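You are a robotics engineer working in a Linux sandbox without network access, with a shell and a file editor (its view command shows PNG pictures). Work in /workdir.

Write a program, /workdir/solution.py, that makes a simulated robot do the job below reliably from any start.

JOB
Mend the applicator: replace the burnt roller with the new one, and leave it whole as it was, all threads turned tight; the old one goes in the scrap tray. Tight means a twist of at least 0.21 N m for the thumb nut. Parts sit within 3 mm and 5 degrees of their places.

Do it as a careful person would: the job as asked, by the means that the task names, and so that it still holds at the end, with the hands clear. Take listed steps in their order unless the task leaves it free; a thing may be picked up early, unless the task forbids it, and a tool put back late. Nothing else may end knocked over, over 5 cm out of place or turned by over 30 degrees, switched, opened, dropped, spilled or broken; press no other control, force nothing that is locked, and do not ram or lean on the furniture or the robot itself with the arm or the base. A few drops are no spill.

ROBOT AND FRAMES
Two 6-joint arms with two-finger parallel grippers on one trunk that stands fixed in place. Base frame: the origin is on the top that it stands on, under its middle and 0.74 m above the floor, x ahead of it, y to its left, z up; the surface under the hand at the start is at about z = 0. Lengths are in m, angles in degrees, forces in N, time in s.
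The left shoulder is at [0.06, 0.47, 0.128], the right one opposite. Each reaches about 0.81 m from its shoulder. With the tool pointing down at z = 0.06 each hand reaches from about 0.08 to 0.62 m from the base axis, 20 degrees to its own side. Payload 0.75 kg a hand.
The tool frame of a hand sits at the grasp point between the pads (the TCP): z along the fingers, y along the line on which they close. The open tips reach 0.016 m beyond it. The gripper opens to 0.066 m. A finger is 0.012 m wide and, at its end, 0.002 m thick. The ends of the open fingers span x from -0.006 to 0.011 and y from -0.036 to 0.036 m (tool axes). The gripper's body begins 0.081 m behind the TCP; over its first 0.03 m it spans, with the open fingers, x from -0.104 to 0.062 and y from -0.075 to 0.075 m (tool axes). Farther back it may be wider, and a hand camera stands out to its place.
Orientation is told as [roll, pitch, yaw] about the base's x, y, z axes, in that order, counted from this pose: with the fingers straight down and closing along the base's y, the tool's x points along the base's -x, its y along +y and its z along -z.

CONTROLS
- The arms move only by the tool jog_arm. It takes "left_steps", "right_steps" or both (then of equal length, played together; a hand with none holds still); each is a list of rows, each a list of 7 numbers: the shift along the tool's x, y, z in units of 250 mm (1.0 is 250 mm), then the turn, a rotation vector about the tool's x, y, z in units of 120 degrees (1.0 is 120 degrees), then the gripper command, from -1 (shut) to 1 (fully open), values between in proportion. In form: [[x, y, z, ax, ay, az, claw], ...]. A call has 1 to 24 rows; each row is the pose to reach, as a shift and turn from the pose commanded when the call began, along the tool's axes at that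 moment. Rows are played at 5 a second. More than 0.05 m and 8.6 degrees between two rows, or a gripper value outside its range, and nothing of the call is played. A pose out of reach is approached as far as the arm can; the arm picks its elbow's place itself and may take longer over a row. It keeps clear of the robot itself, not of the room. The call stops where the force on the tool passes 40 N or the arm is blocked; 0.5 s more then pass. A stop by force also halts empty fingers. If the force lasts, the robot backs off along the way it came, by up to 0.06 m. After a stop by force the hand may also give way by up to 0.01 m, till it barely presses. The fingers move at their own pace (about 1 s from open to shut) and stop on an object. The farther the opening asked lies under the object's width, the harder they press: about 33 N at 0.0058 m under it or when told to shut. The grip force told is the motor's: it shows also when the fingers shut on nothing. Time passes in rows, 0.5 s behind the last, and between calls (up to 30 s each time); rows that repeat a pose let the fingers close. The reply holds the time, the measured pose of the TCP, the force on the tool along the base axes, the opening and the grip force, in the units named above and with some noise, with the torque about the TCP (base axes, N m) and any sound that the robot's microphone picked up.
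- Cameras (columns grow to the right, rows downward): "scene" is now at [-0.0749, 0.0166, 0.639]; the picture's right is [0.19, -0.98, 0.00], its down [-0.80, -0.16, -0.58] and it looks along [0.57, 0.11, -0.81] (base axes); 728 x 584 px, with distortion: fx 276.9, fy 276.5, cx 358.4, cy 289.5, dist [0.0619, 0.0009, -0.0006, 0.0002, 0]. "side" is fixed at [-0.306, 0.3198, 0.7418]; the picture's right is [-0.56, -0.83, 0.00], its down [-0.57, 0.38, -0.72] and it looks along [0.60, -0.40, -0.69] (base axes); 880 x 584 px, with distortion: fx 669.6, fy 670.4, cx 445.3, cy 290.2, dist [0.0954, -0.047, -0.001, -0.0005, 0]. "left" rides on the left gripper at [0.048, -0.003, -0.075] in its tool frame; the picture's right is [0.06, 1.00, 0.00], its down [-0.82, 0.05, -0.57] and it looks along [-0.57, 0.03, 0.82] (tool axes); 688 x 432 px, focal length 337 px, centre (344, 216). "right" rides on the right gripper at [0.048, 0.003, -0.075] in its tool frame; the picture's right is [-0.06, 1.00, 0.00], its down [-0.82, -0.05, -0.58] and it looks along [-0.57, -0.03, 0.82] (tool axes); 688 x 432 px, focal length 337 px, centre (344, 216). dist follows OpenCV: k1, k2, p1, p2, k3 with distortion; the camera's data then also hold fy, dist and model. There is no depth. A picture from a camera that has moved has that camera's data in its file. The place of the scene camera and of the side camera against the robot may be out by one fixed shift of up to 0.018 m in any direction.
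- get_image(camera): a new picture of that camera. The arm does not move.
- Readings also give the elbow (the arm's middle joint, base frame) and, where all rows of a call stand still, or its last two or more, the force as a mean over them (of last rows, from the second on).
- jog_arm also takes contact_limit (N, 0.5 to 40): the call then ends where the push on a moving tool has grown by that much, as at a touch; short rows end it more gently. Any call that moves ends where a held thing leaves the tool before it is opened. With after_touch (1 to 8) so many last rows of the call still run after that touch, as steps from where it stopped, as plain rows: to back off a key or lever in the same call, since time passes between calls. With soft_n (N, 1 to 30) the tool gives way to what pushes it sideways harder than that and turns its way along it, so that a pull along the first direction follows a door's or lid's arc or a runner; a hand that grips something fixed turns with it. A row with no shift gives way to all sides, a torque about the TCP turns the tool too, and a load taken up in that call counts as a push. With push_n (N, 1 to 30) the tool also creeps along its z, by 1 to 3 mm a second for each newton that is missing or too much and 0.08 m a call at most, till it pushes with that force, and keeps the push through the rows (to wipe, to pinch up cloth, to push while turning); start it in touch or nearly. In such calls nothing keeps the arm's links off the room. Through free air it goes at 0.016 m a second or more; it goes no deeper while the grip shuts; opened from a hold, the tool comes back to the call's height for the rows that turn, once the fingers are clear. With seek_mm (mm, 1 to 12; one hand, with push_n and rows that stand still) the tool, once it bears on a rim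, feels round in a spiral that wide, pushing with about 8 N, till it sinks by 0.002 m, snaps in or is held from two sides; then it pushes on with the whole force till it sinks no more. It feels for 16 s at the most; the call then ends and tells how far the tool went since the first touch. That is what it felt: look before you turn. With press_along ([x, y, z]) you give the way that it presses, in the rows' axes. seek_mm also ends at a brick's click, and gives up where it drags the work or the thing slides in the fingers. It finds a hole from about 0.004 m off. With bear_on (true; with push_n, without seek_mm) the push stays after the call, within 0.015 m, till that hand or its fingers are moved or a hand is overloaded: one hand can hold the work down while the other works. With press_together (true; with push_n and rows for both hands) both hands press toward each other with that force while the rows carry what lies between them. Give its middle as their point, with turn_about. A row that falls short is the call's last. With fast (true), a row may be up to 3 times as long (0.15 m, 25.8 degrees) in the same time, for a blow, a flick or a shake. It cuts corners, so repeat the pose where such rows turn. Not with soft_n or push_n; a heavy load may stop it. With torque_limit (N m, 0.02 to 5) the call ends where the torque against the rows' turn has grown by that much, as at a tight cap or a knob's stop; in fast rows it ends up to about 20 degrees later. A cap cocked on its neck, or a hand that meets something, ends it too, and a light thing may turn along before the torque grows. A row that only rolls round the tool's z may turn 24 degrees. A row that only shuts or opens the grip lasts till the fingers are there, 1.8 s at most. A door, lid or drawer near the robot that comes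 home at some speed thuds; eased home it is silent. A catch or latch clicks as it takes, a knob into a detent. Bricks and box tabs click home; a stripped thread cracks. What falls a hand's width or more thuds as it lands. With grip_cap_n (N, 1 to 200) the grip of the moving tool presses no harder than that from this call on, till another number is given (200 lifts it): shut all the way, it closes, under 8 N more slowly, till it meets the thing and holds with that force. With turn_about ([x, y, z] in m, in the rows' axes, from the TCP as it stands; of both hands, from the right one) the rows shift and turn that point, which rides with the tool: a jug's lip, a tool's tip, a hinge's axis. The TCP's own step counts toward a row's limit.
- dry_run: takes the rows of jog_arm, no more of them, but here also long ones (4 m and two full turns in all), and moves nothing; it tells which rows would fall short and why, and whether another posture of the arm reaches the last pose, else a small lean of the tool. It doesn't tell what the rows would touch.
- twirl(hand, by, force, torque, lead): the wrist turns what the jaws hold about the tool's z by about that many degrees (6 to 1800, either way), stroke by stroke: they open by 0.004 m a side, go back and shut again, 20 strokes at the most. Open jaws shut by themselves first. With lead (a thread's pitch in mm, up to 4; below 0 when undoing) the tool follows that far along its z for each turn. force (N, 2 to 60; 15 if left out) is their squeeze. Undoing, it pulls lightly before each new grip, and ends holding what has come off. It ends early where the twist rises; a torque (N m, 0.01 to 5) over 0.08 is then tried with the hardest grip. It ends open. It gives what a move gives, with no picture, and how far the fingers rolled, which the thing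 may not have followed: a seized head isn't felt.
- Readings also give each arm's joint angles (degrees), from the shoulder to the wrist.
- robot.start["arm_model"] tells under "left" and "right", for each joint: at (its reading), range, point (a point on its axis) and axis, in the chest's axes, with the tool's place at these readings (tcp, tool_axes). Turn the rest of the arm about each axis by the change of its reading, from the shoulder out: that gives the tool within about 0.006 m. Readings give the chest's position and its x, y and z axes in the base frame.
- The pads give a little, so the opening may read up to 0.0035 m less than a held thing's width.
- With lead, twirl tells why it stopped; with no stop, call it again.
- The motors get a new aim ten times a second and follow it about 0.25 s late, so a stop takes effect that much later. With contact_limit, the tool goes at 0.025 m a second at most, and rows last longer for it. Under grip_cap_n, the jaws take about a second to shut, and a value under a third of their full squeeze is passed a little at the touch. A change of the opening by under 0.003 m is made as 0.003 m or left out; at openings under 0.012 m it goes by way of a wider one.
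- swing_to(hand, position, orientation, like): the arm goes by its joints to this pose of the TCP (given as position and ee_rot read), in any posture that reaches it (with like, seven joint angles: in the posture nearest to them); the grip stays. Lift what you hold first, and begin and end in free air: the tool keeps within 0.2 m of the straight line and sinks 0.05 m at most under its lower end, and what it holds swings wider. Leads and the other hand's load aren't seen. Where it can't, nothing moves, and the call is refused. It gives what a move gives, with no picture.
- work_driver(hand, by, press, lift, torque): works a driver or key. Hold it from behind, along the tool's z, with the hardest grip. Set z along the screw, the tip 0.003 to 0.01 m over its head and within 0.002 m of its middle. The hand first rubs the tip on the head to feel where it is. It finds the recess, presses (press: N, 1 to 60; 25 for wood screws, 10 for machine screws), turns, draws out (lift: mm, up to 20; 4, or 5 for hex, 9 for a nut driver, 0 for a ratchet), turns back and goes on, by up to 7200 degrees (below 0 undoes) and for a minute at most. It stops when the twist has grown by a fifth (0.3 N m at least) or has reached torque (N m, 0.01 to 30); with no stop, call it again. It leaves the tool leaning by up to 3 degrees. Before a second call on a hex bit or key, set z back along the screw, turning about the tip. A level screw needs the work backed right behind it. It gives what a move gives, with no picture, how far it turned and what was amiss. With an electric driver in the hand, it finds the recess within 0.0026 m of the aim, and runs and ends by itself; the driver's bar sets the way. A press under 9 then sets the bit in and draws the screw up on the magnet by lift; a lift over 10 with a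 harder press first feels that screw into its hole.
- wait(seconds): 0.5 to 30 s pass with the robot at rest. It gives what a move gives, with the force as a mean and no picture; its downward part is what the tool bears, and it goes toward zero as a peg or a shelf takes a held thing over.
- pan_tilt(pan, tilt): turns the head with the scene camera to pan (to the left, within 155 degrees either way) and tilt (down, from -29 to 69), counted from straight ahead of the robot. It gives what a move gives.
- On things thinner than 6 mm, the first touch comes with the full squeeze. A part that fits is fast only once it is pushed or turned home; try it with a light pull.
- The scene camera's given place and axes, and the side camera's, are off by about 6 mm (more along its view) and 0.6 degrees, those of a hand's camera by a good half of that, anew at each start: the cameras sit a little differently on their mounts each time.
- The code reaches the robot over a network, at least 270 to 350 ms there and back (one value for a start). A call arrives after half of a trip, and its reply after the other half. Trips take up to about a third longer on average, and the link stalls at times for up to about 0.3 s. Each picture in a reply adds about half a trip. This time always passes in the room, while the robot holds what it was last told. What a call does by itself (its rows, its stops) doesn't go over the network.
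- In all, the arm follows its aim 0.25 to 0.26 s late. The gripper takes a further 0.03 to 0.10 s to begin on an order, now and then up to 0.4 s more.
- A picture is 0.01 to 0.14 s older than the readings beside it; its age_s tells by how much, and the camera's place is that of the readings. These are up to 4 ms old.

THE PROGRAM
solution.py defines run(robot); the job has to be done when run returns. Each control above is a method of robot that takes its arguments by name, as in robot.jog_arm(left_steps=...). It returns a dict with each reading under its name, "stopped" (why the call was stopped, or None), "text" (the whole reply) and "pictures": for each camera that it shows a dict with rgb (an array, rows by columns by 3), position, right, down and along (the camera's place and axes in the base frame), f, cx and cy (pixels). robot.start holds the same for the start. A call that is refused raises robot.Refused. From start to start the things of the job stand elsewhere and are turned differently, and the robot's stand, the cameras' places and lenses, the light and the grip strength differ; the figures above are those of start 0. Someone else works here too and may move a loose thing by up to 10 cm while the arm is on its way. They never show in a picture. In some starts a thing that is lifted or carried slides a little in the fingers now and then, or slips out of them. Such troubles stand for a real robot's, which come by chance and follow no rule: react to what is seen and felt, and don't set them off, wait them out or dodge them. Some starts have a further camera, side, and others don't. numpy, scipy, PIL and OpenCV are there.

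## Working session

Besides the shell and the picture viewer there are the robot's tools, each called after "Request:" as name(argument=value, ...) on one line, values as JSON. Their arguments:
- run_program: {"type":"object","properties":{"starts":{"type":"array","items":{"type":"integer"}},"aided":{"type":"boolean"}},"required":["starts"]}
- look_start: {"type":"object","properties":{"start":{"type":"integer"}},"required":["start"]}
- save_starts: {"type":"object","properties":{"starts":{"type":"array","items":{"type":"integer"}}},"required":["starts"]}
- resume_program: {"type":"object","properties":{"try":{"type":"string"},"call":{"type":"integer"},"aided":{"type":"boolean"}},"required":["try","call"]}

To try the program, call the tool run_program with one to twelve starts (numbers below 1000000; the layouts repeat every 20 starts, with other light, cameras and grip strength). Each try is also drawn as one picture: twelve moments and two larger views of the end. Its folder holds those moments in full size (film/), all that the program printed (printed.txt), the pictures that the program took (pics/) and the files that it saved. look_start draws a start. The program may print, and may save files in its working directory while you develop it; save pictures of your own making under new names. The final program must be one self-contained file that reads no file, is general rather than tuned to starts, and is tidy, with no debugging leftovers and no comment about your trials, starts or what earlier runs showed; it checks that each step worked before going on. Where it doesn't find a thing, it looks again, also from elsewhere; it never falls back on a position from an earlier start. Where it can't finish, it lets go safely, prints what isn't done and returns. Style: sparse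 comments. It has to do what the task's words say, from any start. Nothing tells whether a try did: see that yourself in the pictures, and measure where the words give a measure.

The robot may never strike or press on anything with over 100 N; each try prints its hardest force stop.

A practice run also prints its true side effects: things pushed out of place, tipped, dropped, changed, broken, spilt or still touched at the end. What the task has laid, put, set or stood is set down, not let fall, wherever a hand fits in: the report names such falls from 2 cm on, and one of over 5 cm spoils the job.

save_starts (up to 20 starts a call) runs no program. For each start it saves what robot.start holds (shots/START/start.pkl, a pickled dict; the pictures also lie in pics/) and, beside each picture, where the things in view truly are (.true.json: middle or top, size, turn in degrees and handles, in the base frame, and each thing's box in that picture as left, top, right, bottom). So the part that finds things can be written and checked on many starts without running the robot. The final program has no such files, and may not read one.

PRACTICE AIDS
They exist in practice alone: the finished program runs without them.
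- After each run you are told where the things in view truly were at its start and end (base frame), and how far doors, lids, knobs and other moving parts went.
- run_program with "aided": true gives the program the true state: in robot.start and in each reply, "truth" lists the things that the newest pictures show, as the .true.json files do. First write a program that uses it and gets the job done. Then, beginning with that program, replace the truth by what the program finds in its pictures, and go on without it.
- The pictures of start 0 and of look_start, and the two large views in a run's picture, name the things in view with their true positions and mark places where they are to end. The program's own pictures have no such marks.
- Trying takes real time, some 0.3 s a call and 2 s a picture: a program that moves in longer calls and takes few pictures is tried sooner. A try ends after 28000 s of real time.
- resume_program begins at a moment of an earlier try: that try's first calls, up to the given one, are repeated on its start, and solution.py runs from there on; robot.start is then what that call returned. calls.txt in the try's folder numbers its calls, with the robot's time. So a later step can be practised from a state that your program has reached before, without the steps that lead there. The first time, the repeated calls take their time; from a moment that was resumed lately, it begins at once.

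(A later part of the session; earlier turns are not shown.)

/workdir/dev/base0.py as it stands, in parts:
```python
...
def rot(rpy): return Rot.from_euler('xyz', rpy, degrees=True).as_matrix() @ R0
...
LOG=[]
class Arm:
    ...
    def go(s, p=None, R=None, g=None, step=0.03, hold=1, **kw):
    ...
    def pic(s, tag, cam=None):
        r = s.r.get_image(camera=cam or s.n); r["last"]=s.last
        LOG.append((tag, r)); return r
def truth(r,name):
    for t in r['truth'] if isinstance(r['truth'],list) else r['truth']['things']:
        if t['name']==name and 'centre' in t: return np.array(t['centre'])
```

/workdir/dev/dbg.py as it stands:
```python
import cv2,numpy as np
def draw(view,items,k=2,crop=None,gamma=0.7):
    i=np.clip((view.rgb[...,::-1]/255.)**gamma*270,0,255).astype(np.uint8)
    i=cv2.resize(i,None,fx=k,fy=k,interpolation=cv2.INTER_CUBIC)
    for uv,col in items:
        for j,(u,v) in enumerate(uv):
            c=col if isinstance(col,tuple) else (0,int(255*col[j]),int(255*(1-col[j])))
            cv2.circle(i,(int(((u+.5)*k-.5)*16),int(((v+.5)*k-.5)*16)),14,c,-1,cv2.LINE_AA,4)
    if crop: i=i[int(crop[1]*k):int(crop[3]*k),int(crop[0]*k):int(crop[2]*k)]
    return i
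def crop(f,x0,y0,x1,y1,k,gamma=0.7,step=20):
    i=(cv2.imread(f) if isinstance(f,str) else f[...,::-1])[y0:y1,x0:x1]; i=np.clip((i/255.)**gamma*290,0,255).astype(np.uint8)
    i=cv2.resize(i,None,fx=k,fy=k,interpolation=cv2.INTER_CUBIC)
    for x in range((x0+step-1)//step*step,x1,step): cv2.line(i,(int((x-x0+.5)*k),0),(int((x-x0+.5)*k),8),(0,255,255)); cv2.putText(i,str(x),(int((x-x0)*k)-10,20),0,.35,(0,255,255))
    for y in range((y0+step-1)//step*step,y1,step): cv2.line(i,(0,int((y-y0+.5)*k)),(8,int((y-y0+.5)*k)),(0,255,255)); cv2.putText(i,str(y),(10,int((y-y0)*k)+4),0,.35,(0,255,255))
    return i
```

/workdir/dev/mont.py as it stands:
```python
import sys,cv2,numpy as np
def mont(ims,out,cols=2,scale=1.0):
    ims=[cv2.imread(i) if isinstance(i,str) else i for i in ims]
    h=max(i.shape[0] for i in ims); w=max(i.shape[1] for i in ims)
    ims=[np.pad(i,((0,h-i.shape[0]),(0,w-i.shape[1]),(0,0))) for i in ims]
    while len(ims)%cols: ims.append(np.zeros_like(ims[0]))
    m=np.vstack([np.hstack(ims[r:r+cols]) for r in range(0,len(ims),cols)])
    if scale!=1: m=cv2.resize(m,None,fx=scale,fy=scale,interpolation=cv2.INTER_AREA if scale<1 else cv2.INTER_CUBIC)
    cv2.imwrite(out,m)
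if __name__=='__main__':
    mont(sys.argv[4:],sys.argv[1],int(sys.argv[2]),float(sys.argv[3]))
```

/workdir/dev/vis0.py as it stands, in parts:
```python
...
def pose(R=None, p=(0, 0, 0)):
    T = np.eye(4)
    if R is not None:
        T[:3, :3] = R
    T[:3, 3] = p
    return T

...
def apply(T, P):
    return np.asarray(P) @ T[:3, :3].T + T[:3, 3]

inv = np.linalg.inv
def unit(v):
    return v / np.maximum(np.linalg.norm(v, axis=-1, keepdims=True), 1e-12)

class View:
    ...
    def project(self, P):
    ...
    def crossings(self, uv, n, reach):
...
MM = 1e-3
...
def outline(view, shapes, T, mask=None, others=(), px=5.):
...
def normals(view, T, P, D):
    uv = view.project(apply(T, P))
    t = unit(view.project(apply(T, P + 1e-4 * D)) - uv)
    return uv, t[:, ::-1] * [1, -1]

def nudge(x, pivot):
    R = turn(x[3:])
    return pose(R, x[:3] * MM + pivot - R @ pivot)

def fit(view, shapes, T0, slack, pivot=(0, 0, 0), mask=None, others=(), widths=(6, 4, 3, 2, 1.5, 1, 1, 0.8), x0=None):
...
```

View /workdir/dev/m.png

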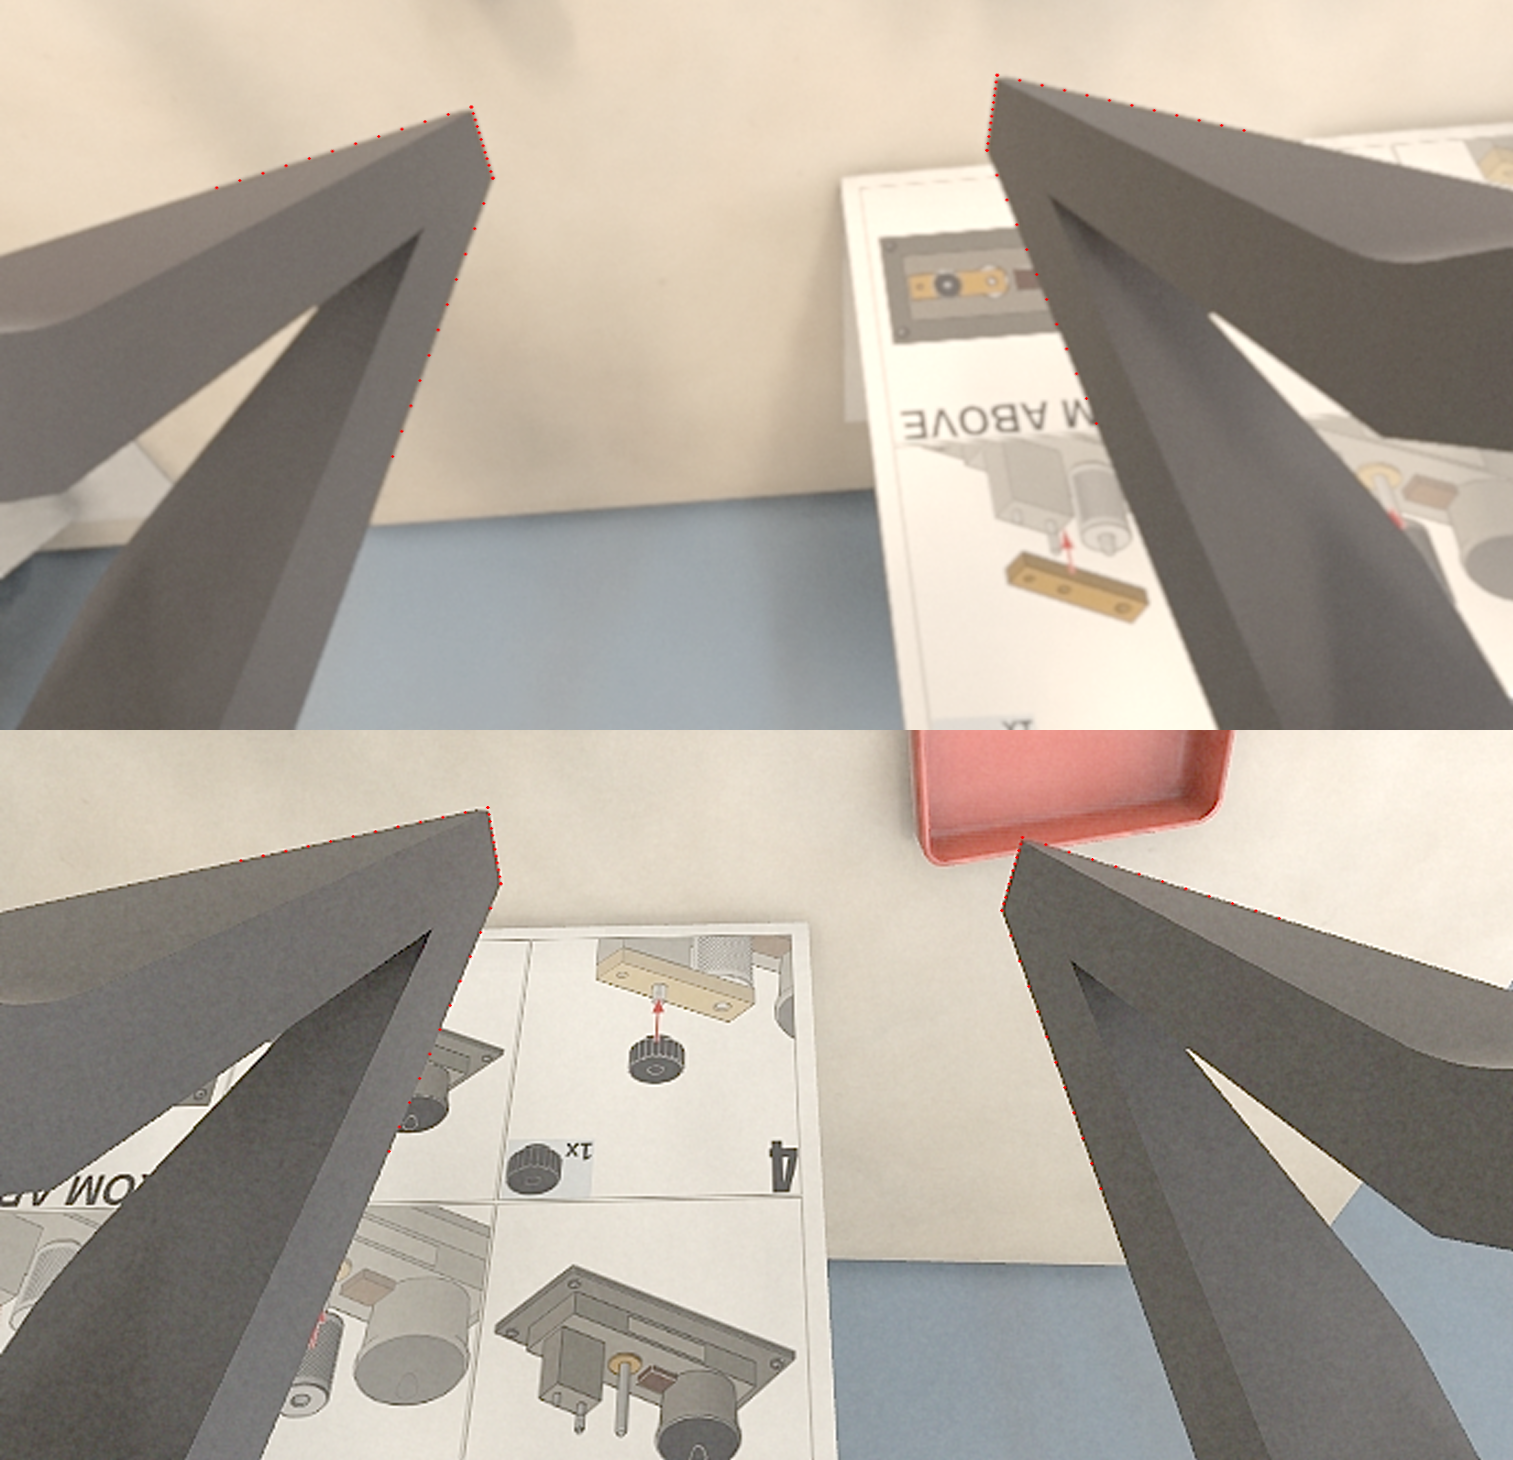

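```bash
cd /workdir; cat dev/base0.py > solution.py; cat >> solution.py <<'EOF'
def run(robot):
    L, Rr = Arm(robot,'left'), Arm(robot,'right')
    Arm.show=lambda s,t:None
    A = truth(robot.start,'burnt roller')*[1,1,0]
    L.go([0.16,0.28,0.28], rot([0,0,-45]))
    for arm,sg in ((Rr,1),(L,-1)):
        arm.go([0.15,-0.22*sg,0.22], rot([0,0,45*sg])); arm.go(hold=3); arm.pic('f')
        arm.go([0.17,-0.22*sg,0.12], rot([0,15,45*sg])); arm.go(hold=3); arm.pic('f')
        for g in (0.3,-0.2,-0.7):
            arm.go(g=g,hold=5); arm.pic('f')
        arm.go([0.15,-0.22*sg,0.22], rot([0,0,45*sg]),g=1)
        for d,r in (([0.03,0,0.23],[0,10,0]),([-0.03,0,0.17],[0,0,0]),([-0.03,-0.03*sg,0.17],[0,0,45*sg]),([0,-0.06*sg,0.2],[0,0,90*sg]),([0,0,0.2],[0,0,90*sg]),([0,0,0.16],[0,0,90*sg]),([0,0.07*sg,0.2],[-15*sg,0,90*sg]),([0,0,0.2],[0,0,125*sg])):
            arm.go(A+d,rot(r),hold=3); arm.pic('a')
        arm.go([0.16,-0.28*sg,0.28], rot([0,0,45*sg]))
    pickle.dump((A,LOG),open('log.pkl','wb'))
EOF
```

```text
(no output)
```

Request:
run_program(starts=[2,4,12], aided=true)

```text
start 2: the program ran to its end; ended at 92 s after 61 calls; force stops 0; side effects: none; picture: runs/004_start2/film.png
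truly, at the start (base frame, m): new roller middle [0.325, -0.265, 0.026], turned 16.0 degrees; bearing bridge middle [0.28, -0.025, 0.093], turned -90.0 degrees; thumb nut middle [0.28, -0.036, 0.109], turned -90.0 degrees; burnt roller middle [0.28, 0.01, 0.06], turned -90.0 degrees; scrap tray top [0.159, 0.186, 0.004], turned -124.0 degrees; applicator leaflet middle [0.567, 0.093, 0.133], turned -91.0 degrees; scrap tray middle [0.159, 0.186, 0.015], turned -124.0 degrees
truly, at the end (base frame, m): new roller middle [0.325, -0.265, 0.026], turned 16.0 degrees; bearing bridge middle [0.28, -0.025, 0.093], turned -90.0 degrees; thumb nut middle [0.28, -0.036, 0.109], turned -90.0 degrees; burnt roller middle [0.28, 0.01, 0.06], turned -90.0 degrees; scrap tray top [0.159, 0.186, 0.004], turned -124.0 degrees; scrap tray middle [0.159, 0.186, 0.015], turned -124.0 degrees

start 4: the program ran to its end; ended at 88 s after 61 calls; force stops 0; side effects: none; picture: runs/004_start4/film.png
truly, at the start (base frame, m): new roller middle [0.384, -0.148, 0.026], turned 155.0 degrees; bearing bridge middle [0.28, -0.025, 0.093], turned -90.0 degrees; thumb nut middle [0.28, -0.036, 0.109], turned -90.0 degrees; burnt roller middle [0.28, 0.01, 0.06], turned -90.0 degrees; scrap tray top [0.167, 0.286, 0.004], turned -117.0 degrees; applicator leaflet middle [0.593, -0.004, 0.133], turned -97.0 degrees; scrap tray middle [0.167, 0.286, 0.015], turned -117.0 degrees
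truly, at the end (base frame, m): new roller middle [0.384, -0.148, 0.026], turned 155.0 degrees; bearing bridge middle [0.28, -0.025, 0.093], turned -90.0 degrees; thumb nut middle [0.28, -0.036, 0.109], turned -90.0 degrees; burnt roller middle [0.28, 0.01, 0.06], turned -90.0 degrees; scrap tray top [0.167, 0.286, 0.004], turned -117.0 degrees; scrap tray middle [0.167, 0.286, 0.015], turned -117.0 degrees

start 12: the program ran to its end; ended at 96 s after 61 calls; force stops 0; side effects: none; picture: runs/004_start12/film.png
truly, at the start (base frame, m): new roller middle [0.124, -0.061, 0.026], turned 85.0 degrees; bearing bridge middle [0.28, -0.075, 0.093], turned -90.0 degrees; thumb nut middle [0.28, -0.086, 0.109], turned -90.0 degrees; burnt roller middle [0.28, -0.04, 0.06], turned -90.0 degrees; scrap tray top [0.285, 0.223, 0.004], turned -98.0 degrees; scrap tray middle [0.285, 0.223, 0.015], turned -98.0 degrees; applicator leaflet middle [0.545, 0.016, 0.133], turned -97.0 degrees
truly, at the end (base frame, m): new roller middle [0.124, -0.061, 0.026], turned 85.0 degrees; bearing bridge middle [0.28, -0.075, 0.093], turned -90.0 degrees; thumb nut middle [0.28, -0.086, 0.109], turned -90.0 degrees; burnt roller middle [0.28, -0.04, 0.06], turned -90.0 degrees; scrap tray top [0.285, 0.223, 0.004], turned -98.0 degrees; scrap tray middle [0.285, 0.223, 0.015], turned -98.0 degrees
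```

```bash
cd /workdir; python3 - <<'EOF'
import sys,pickle
sys.path.insert(0,'dev')
from vis0 import *
from dbg import *
from mont import mont
A,L=pickle.load(open('runs/004_start4/log.pkl','rb'))
ims=[list(r['pictures'].values())[0]['rgb'][...,::-1] for t,r in L]
mont([ims[i] for i in (1,2,3,4,5,6,7,8,11,12,18,19,20,21,23,24)],'dev/m.png',4,0.66)
EOF
```

```text
(no output)
```

View /workdir/dev/m.png

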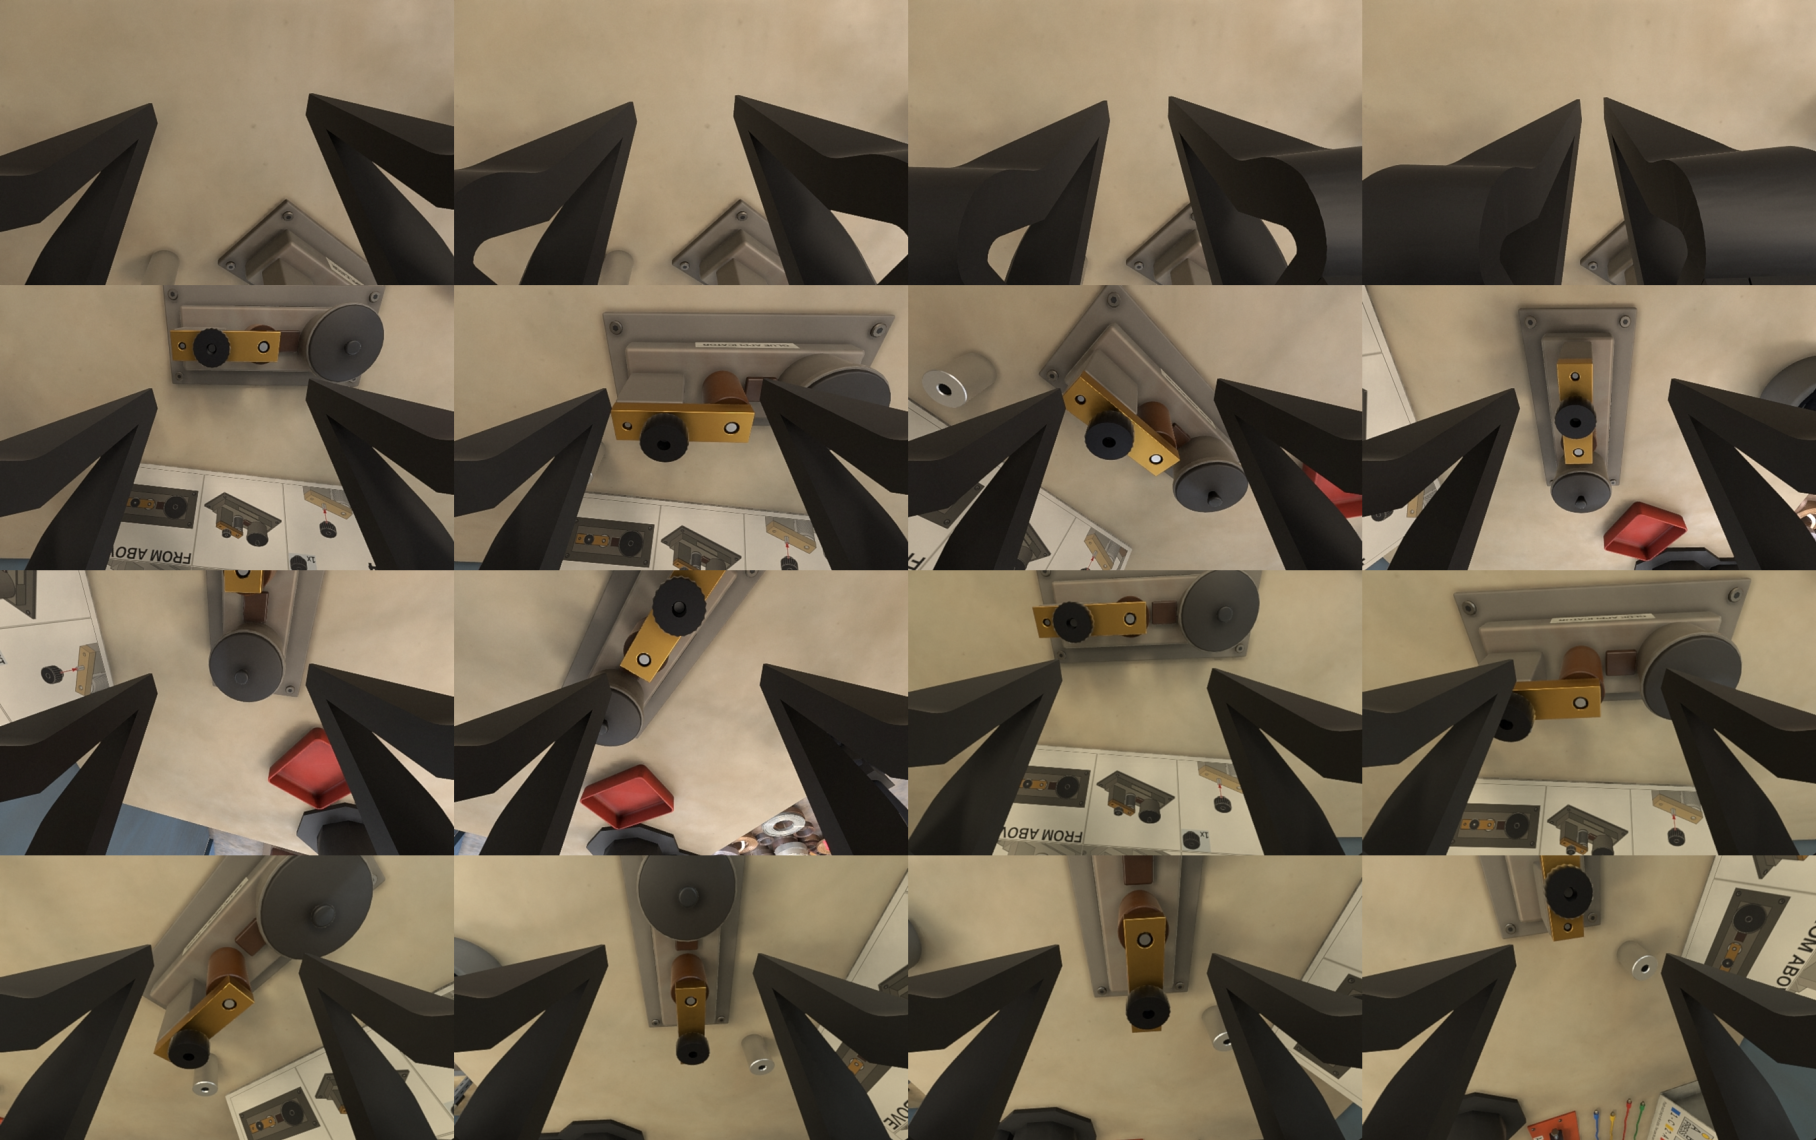

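```bash
cd /workdir; cat > dev/fing2.py <<'EOF'
import sys,pickle
sys.path.insert(0,'dev')
from vis0 import *
from base0 import rot,rpy
from fing import fingers,init
from scipy.optimize import least_squares
from scipy.sparse import lil_matrix
groups=[]; mounts={'left':[],'right':[]}
for s in (2,4,12):
    A,L=pickle.load(open(f'runs/004_start{s}/log.pkl','rb'))
    for c in ('right','left'):
        g=[]
        for t,r in L:
            if c in r['pictures']:
                v=View(r['pictures'][c]); l=r['last']
                mounts[c].append(inv(pose(rot(l[c+'_ee_rot']),l[c+'_position']))@v.T)
                if t=='f': g.append((v,l[c+'_grip_width']))
        groups.append((c,s,g[1:]))
for s in range(20):
    if s in (2,4,12): continue
    d=pickle.load(open(f'shots/{s}/start.pkl','rb'))
    for c in ('right','left'): groups.append((c,s,[(View(d['pictures'][c]),d[c+'_grip_width'])]))
M={}
for c in mounts:
    m=np.array(mounts[c]); M[c]=pose(Rotation.from_matrix(m[:,:3,:3]).mean().as_matrix(),np.median(m[:,:3,3],0))
    print(c,np.round(M[c],4),m[:,:3,3].std(0)*1e3)
# lines: (x,dy,z) pairs
th=np.array([6.5,2,16, 13,12,-15,  6,0,16, -6,0,16,  -6,0,16, -15,0,-35],float)
def pts(th,w):
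    P=[];D=[]
    for sg in (-1,1):
        for k,(a,b) in enumerate(th.reshape(3,2,3)):
            s=np.linspace(*[(.1,.9),(.2,.8),(.06,1)][k],[10,6,14][k])[:,None]
            p=(a+s*(b-a))*MM; p[:,1]=sg*(p[:,1]+w/2); d=(b-a)*[1,sg,1]*sg*(1,-1,-1)[k]
            P.append(p);D.append(np.tile(unit(d),(len(p),1)))
    return np.vstack(P),np.vstack(D)
old=pickle.load(open('dev/fing.pkl','rb'))
X=np.zeros((len(groups),6))
def camT(c,x): return inv(M[c]@nudge(x,np.zeros(3)))
# init by corners
for i,(c,s,g) in enumerate(groups):
    q=np.array(old[c][s][0][:4]); C=np.array([[6,-33,16],[-6,-33,16],[6,33,16],[-6,33,16]])*MM
    X[i,:3]=least_squares(lambda x:(g[0][0].project(apply(camT(c,np.r_[x,0,0,0]),C))-q).ravel(),np.zeros(3)).x
print(X.mean(0),X.std(0))
# init long lines from start 0
for it,reach in enumerate((22,12,6,4,3,2,2)):
    obs=[]
    for i,(c,s,g) in enumerate(groups):
        for v,w in g:
            if it<2 and len(g)==1: continue
            P,D=pts(th,w); T=camT(c,X[i]); uv,n=normals(v,T,P,D)
            at,gg,sg=v.crossings(uv,n,reach)
            sgn=np.sign((sg*gg).sum()) if it==0 and not obs else sgn
            gg=gg*(sg*sgn>0); j=gg.argmax(1); ok=gg.max(1)>1.5
            if w<0.03: ok[:4]&=True
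            obs.append((i,c,v,w,uv+at[np.arange(len(j)),j][:,None]*n,n,ok))
    th0=th.copy()
    def res(z):
        t=z[:18]; x=z[18:].reshape(-1,6); r=[]
        for i,c,v,w,q,n,ok in obs:
            r.append(((v.project(apply(camT(c,x[i]),pts(t,w)[0]))-q)*n).sum(1)*ok/0.5)
        pri=(x/[2,2,4,.3,.3,.3]).ravel()
        fix=np.r_[(t-th0)[[2,5,6,9,14,17]]*100,(t-th0)*0.01]
        return np.r_[np.concatenate(r),pri,fix]
    z=np.r_[th,X.ravel()]; N=60
    S=lil_matrix((len(res(z)),len(z)),dtype=int); S[:,:18]=1
    for k,o in enumerate(obs): S[k*N:(k+1)*N,18+6*o[0]:24+6*o[0]]=1
    for k in range(X.size): S[len(obs)*N+k,18+k]=1
    r=least_squares(res,z,jac_sparsity=S,loss='soft_l1',x_scale='jac',max_nfev=25)
    th=r.x[:18]; X=r.x[18:].reshape(-1,6)
    e=r.fun[:len(obs)*N].reshape(-1,N)*0.5
    print(it,np.round(th,2),'rms',np.median(np.abs(e)),np.mean([o[-1].mean() for o in obs]),np.round(X.mean(0),2),np.round(X.std(0),2))
print(np.round(np.abs(e).mean(0),2))
pickle.dump((th,M,{(g[0],g[1]):x for g,x in zip(groups,X)}),open('dev/fing2.pkl','wb'))
EOF
time python3 dev/fing2.py
```

```text
left [[ 6.010e-02 -8.169e-01 -5.737e-01  4.900e-02]
 [ 9.982e-01  4.920e-02  3.450e-02 -2.100e-03]
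 [ 1.000e-04 -5.747e-01  8.183e-01 -7.510e-02]
 [ 0.000e+00  0.000e+00  0.000e+00  1.000e+00]] [0.16912979 0.18660213 0.39037691]
right [[-5.960e-02 -8.166e-01 -5.741e-01  4.760e-02]
 [ 9.982e-01 -4.880e-02 -3.420e-02  2.800e-03]
 [-1.000e-04 -5.751e-01  8.181e-01 -7.480e-02]
 [ 0.000e+00  0.000e+00  0.000e+00  1.000e+00]] [0.15054034 0.15893464 0.22307309]
[-0.73654183  3.42032309  2.23171124  0.          0.          0.        ] [1.98231998 1.83217125 3.57570297 0.         0.         0.        ]
0 [ 7.500e+00  2.030e+00  1.600e+01  1.384e+01  1.497e+01 -1.500e+01
  6.000e+00  9.000e-02  1.708e+01 -6.000e+00  3.000e-02  1.698e+01
 -2.820e+00  9.000e-02  1.600e+01 -1.989e+01  4.360e+00 -3.500e+01] rms 0.13339978920881063 0.9951388888888889 [-0.19  0.11  0.26  0.   -0.01  0.02] [1.09 0.55 1.61 0.07 0.12 0.08]
1 [ 8.900e+00  1.770e+00  1.600e+01  1.504e+01  1.547e+01 -1.500e+01
  6.000e+00  2.000e-02  1.617e+01 -6.000e+00  1.200e-01  1.501e+01
 -7.300e-01  4.000e-02  1.600e+01 -1.946e+01  5.230e+00 -3.500e+01] rms 0.12997494522041578 0.9881944444444445 [-0.19  0.01 -0.05  0.   -0.01  0.02] [1.07 0.5  1.49 0.08 0.14 0.08]
2 [ 8.900e+00  1.790e+00  1.600e+01  1.500e+01  1.554e+01 -1.500e+01
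  6.000e+00 -1.300e-01  1.692e+01 -6.000e+00  4.600e-01  1.324e+01
 -6.400e-01  1.000e-02  1.600e+01 -1.944e+01  5.200e+00 -3.500e+01] rms 0.09685670213461853 0.7433908045977011 [-0.43 -0.36  0.24 -0.04 -0.05  0.07] [1.29 1.03 2.32 0.38 0.22 0.62]
3 [  8.95   1.81  16.    15.09  15.44 -15.     6.    -0.08  18.7   -6.
   0.48  10.63  -0.53  -0.    16.   -19.34   5.18 -35.  ] rms 0.09476123272276468 0.8195402298850575 [-1.13 -0.84  0.59 -0.19  0.23 -0.  ] [2.31 1.94 3.67 0.96 1.09 0.67]
4 [  8.7    1.63  16.    14.88  15.14 -15.     6.    -0.12  19.28  -6.
   0.59   8.43  -0.44  -0.06  16.   -19.24   5.11 -35.  ] rms 0.09693566643562926 0.8298850574712645 [-1.39 -0.45  0.28 -0.21  0.36 -0.04] [2.54 2.11 4.02 0.99 1.2  0.66]
5 [  8.59   1.59  16.    14.83  15.05 -15.     6.    -0.08  20.37  -6.
   0.6    7.28  -0.49  -0.06  16.   -19.15   5.09 -35.  ] rms 0.0870143832574419 0.8250000000000001 [-1.31 -0.32  0.34 -0.17  0.31 -0.01] [2.5  2.19 4.14 0.93 1.15 0.61]
6 [ 8.680e+00  1.430e+00  1.600e+01  1.488e+01  1.496e+01 -1.500e+01
  6.000e+00 -1.000e-02  2.221e+01 -6.000e+00  6.000e-01  5.560e+00
 -3.100e-01 -8.000e-02  1.600e+01 -1.891e+01  5.060e+00 -3.500e+01] rms 0.08087442842487791 0.8304597701149425 [-1.29 -0.31  0.18 -0.16  0.3   0.02] [2.43 2.25 4.24 0.93 1.1  0.57]
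[0.16 0.16 0.12 0.14 0.08 0.13 0.09 0.09 0.19 0.11 0.75 1.12 0.54 1.2
 0.16 0.95 0.08 0.11 0.11 0.1  0.1  0.09 0.08 0.11 0.08 0.09 0.12 0.12
 0.17 0.1  0.22 0.21 0.31 0.29 0.12 0.13 0.08 0.17 0.07 0.12 0.75 1.04
 0.52 1.23 0.2  0.94 0.12 0.13 0.09 0.09 0.13 0.11 0.1  0.09 0.1  0.1
 0.11 0.11 0.15 0.11]
real	0m44.790s
user	0m43.632s
sys	0m0.726s
```

```bash
cd /workdir; python3 - <<'EOF'
s=open('dev/fing2.py').read()
s=s.replace("th=np.array([6.5,2,16, 13,12,-15,  6,0,16, -6,0,16,  -6,0,16, -15,0,-35],float)","th=np.array([8.9,1.8,16, 15,15.5,-15,  8.9,0,16, -0.7,0,16,  -0.7,0,16, -19.4,5.2,-35],float)")
s=s.replace("fix=np.r_[(t-th0)[[2,5,6,9,14,17]]*100,(t-th0)*0.01]","fix=np.r_[(t-th0)[[5,17]]*100,(t[[0,2]]-t[[6,8]])*30,(t[9:12]-t[12:15])*30,(t-th0)*0.01]")
s=s.replace("C=np.array([[6,-33,16],[-6,-33,16],[6,33,16],[-6,33,16]])","C=np.array([[8.9,-33,16],[-.7,-33,16],[8.9,33,16],[-.7,33,16]])")
s=s.replace("(22,12,6,4,3,2,2)","(6,6,8,6,3,2,2)").replace("pri=(x/[2,2,4,.3,.3,.3])","pri=(x/[2,2,4,.3,.3,.3]*0.7)")
s=s.replace("th=r.x[:18]","np.set_printoptions(suppress=True,linewidth=200);th=r.x[:18]")
open('dev/fing2.py','w').write(s)
EOF
time python3 dev/fing2.py | tail -9
```

```text
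0 [  8.89   1.8   16.1   15.02  15.6  -15.     8.89   0.09  16.09  -0.86   0.04  16.01  -0.86   0.04  16.01 -19.62   5.23 -35.  ] rms 0.11823049198636583 0.9812500000000001 [-0.19 -0.01 -0.    0.   -0.01  0.02] [1.08 0.5  1.48 0.08 0.14 0.08]
1 [  8.88   1.86  16.01  15.01  15.61 -15.     8.88   0.08  16.01  -0.86   0.04  15.98  -0.86   0.04  15.98 -19.57   5.22 -35.  ] rms 0.11220760126800035 0.9805555555555556 [-0.19 -0.01 -0.01 -0.   -0.01  0.02] [1.08 0.5  1.48 0.08 0.14 0.08]
2 [  8.86   1.88  15.98  14.97  15.62 -15.     8.86   0.1   15.97  -0.77   0.05  15.84  -0.77   0.04  15.84 -19.5    5.21 -35.  ] rms 0.1202387429781015 0.8152298850574714 [-0.35 -0.15  0.64  0.06 -0.07  0.11] [1.24 0.94 2.33 0.36 0.23 0.62]
3 [  8.78   1.91  15.61  14.9   15.32 -15.     8.78   0.1   15.61  -0.9    0.03  15.45  -0.9    0.03  15.45 -19.48   5.18 -35.  ] rms 0.09125433852599638 0.8706896551724138 [-1.19 -0.55  1.41 -0.24  0.24 -0.05] [2.39 2.46 3.94 1.16 0.91 0.61]
4 [  9.17   1.91  14.63  15.08  14.89 -15.     9.17   0.1   14.63  -0.51   0.04  14.6   -0.51   0.03  14.6  -18.75   5.06 -35.  ] rms 0.08769441138069328 0.8856321839080459 [-1.09 -0.1   0.24 -0.13  0.22 -0.01] [2.22 2.24 3.8  0.77 0.78 0.47]
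5 [  9.35   1.85  14.49  15.22  14.83 -15.     9.35   0.1   14.49  -0.37   0.04  14.42  -0.37   0.04  14.42 -18.52   5.05 -35.  ] rms 0.08351932868174794 0.8833333333333333 [-0.87 -0.06 -0.08 -0.08  0.1   0.05] [1.92 2.21 3.78 0.57 0.52 0.51]
6 [  9.36   1.86  14.61  15.25  14.87 -15.     9.36   0.1   14.61  -0.37   0.04  14.55  -0.37   0.04  14.55 -18.59   5.07 -35.  ] rms 0.08367103910444756 0.8916666666666667 [-0.79 -0.11 -0.03 -0.08  0.07  0.06] [1.89 2.21 3.81 0.56 0.5  0.54]
[0.12 0.11 0.11 0.09 0.09 0.1  0.1  0.1  0.1  0.13 0.15 0.17 0.12 0.13 0.18 0.16 0.17 0.18 0.17 0.16 0.16 0.13 0.13 0.13 0.09 0.1  0.1  0.16 0.16 0.15 0.2  0.16 0.16 0.21 0.16 0.12 0.09 0.13 0.11
 0.13 0.15 0.13 0.15 0.18 0.1  0.15 0.12 0.17 0.16 0.11 0.13 0.13 0.11 0.1  0.11 0.1  0.11 0.11 0.14 0.11]
real	0m44.572s
user	0m43.515s
sys	0m0.660s
```

```bash
cd /workdir; cat >> dev/vis0.py <<'EOF'

FINGER = np.array([(15.0, 15.6, -15), (8.9, 1.85, 16), (8.9, 0.05, 16), (-0.85, 0.05, 16), (-19.6, 5.2, -35)]) * MM

def finger_points(side, width):
    return (FINGER + [0, width / 2, 0]) * [1, side, 1]

def finger_mask(view, mount, width, grow=4):
    mask = np.zeros((view.h, view.w), np.uint8)
    for side in (-1, 1):
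        top, a, b, c, low = view.project(apply(inv(mount), finger_points(side, width)))
        far = side * 2000.
        knee = a + (top - a) * (72 / (top - a)[1])
        poly = [a, b, c, c + (low - c) * 3, (far, 2000), (far, knee[1] - 0.06 * 2000), knee]
        poly = [a, b, c, c + (low - c) * 3, (far, 2000), (far, knee[1]), knee]
        cv2.fillPoly(mask, [np.round(poly).astype(np.int32)], 1)
    return cv2.dilate(mask, np.ones((2 * grow + 1,) * 2, np.uint8)) > 0

def shifts(view, shapes, T, reach, mask=None, others=(), count=3):
    P, D, _ = outline(view, shapes, T, mask, others, px=7.)
    if len(P) < 8:
        return []
    uv, n = normals(view, T, P, D)
    if not hasattr(view, 'ridges'):
        soft = cv2.GaussianBlur(view.rgb, (0, 0), 1.6)
        gx, gy = cv2.Sobel(soft, -1, 1, 0) / 8, cv2.Sobel(soft, -1, 0, 1) / 8
        level = np.sqrt(soft.mean(2) + 15)
        view.ridges = []
        for a in np.arange(12) * np.pi / 12:
            g = np.linalg.norm(gx * np.float32(np.cos(a)) + gy * np.float32(np.sin(a)), axis=2) / level
            h = np.linalg.norm(gy * np.float32(np.cos(a)) - gx * np.float32(np.sin(a)), axis=2) / level
            g = np.maximum(g - h, 0)
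            view.ridges.append(g / (g + 0.5))
    reach = int(reach)
    maps = [np.pad(g if mask is None else g * ~mask, reach) for g in view.ridges]
    score = np.zeros((2 * reach + 1,) * 2, np.float32)
    for (u, v), k in zip(uv.round().astype(int), np.round(np.arctan2(n[:, 1], n[:, 0]) * 12 / np.pi).astype(int) % 12):
        score += maps[k][v:v + 2 * reach + 1, u:u + 2 * reach + 1]
    score /= len(P)
    tops = np.argwhere(score >= cv2.dilate(score, np.ones((9, 9), np.uint8)))
    tops = tops[np.argsort(-score[tuple(tops.T)])[:count]]
    return [(score[v, u], np.array([u, v]) - reach, P.mean(0)) for v, u in tops]

def search(view, shapes, T0, slack, pivot, reach, mask=None, others=(), spins=(0,), tries=3):
    pivot, slack = np.array(pivot, float), np.array(slack, float)
    seeds = []
    for spin in spins:
        x = np.array([0, 0, 0, 0, 0, spin], float)
        T = T0 @ nudge(x, pivot)
        for score, step, mid in shifts(view, shapes, T, reach, mask, others):
            goal = view.project(apply(T, mid)) + step
            y = x.copy()
            for _ in range(2):
                at = view.project(apply(T0 @ nudge(y, pivot), mid))
                J = np.stack([view.project(apply(T0 @ nudge(y + 0.01 * e, pivot), mid)) - at for e in np.eye(6)], 1) / 0.01
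                S = slack ** 2 * [1, 1, 1, 1, 1, 0]
                y += S * (J.T @ np.linalg.solve((J * S) @ J.T + 0.01 * np.eye(2), goal - at))
            seeds.append((score, y))
    best = (T0, 0., 0); info=None
    for _, y in sorted(seeds, key=lambda s: -s[0])[:tries]:
        got = fit(view, shapes, T0, slack, pivot, mask, others, x0=y)
        if got[1] > best[1]:
            best = got; info=fit.info
    fit.info=info
    return best
EOF
python3 - <<'EOF'
import sys,pickle
sys.path.insert(0,'dev')
from vis0 import *
from dbg import *
from mont import mont
np.set_printoptions(suppress=True,linewidth=200)
A,L=pickle.load(open('runs/004_start4/log.pkl','rb'))
ims=[crop(L[6][1]['pictures']['right']['rgb'],210,20,688,290,3),crop(L[8][1]['pictures']['right']['rgb'],200,20,500,360,3)]
ims[1]=np.rot90(ims[1],0)
mont(ims,'dev/m.png',1)
EOF
```

```text
(no output)
```

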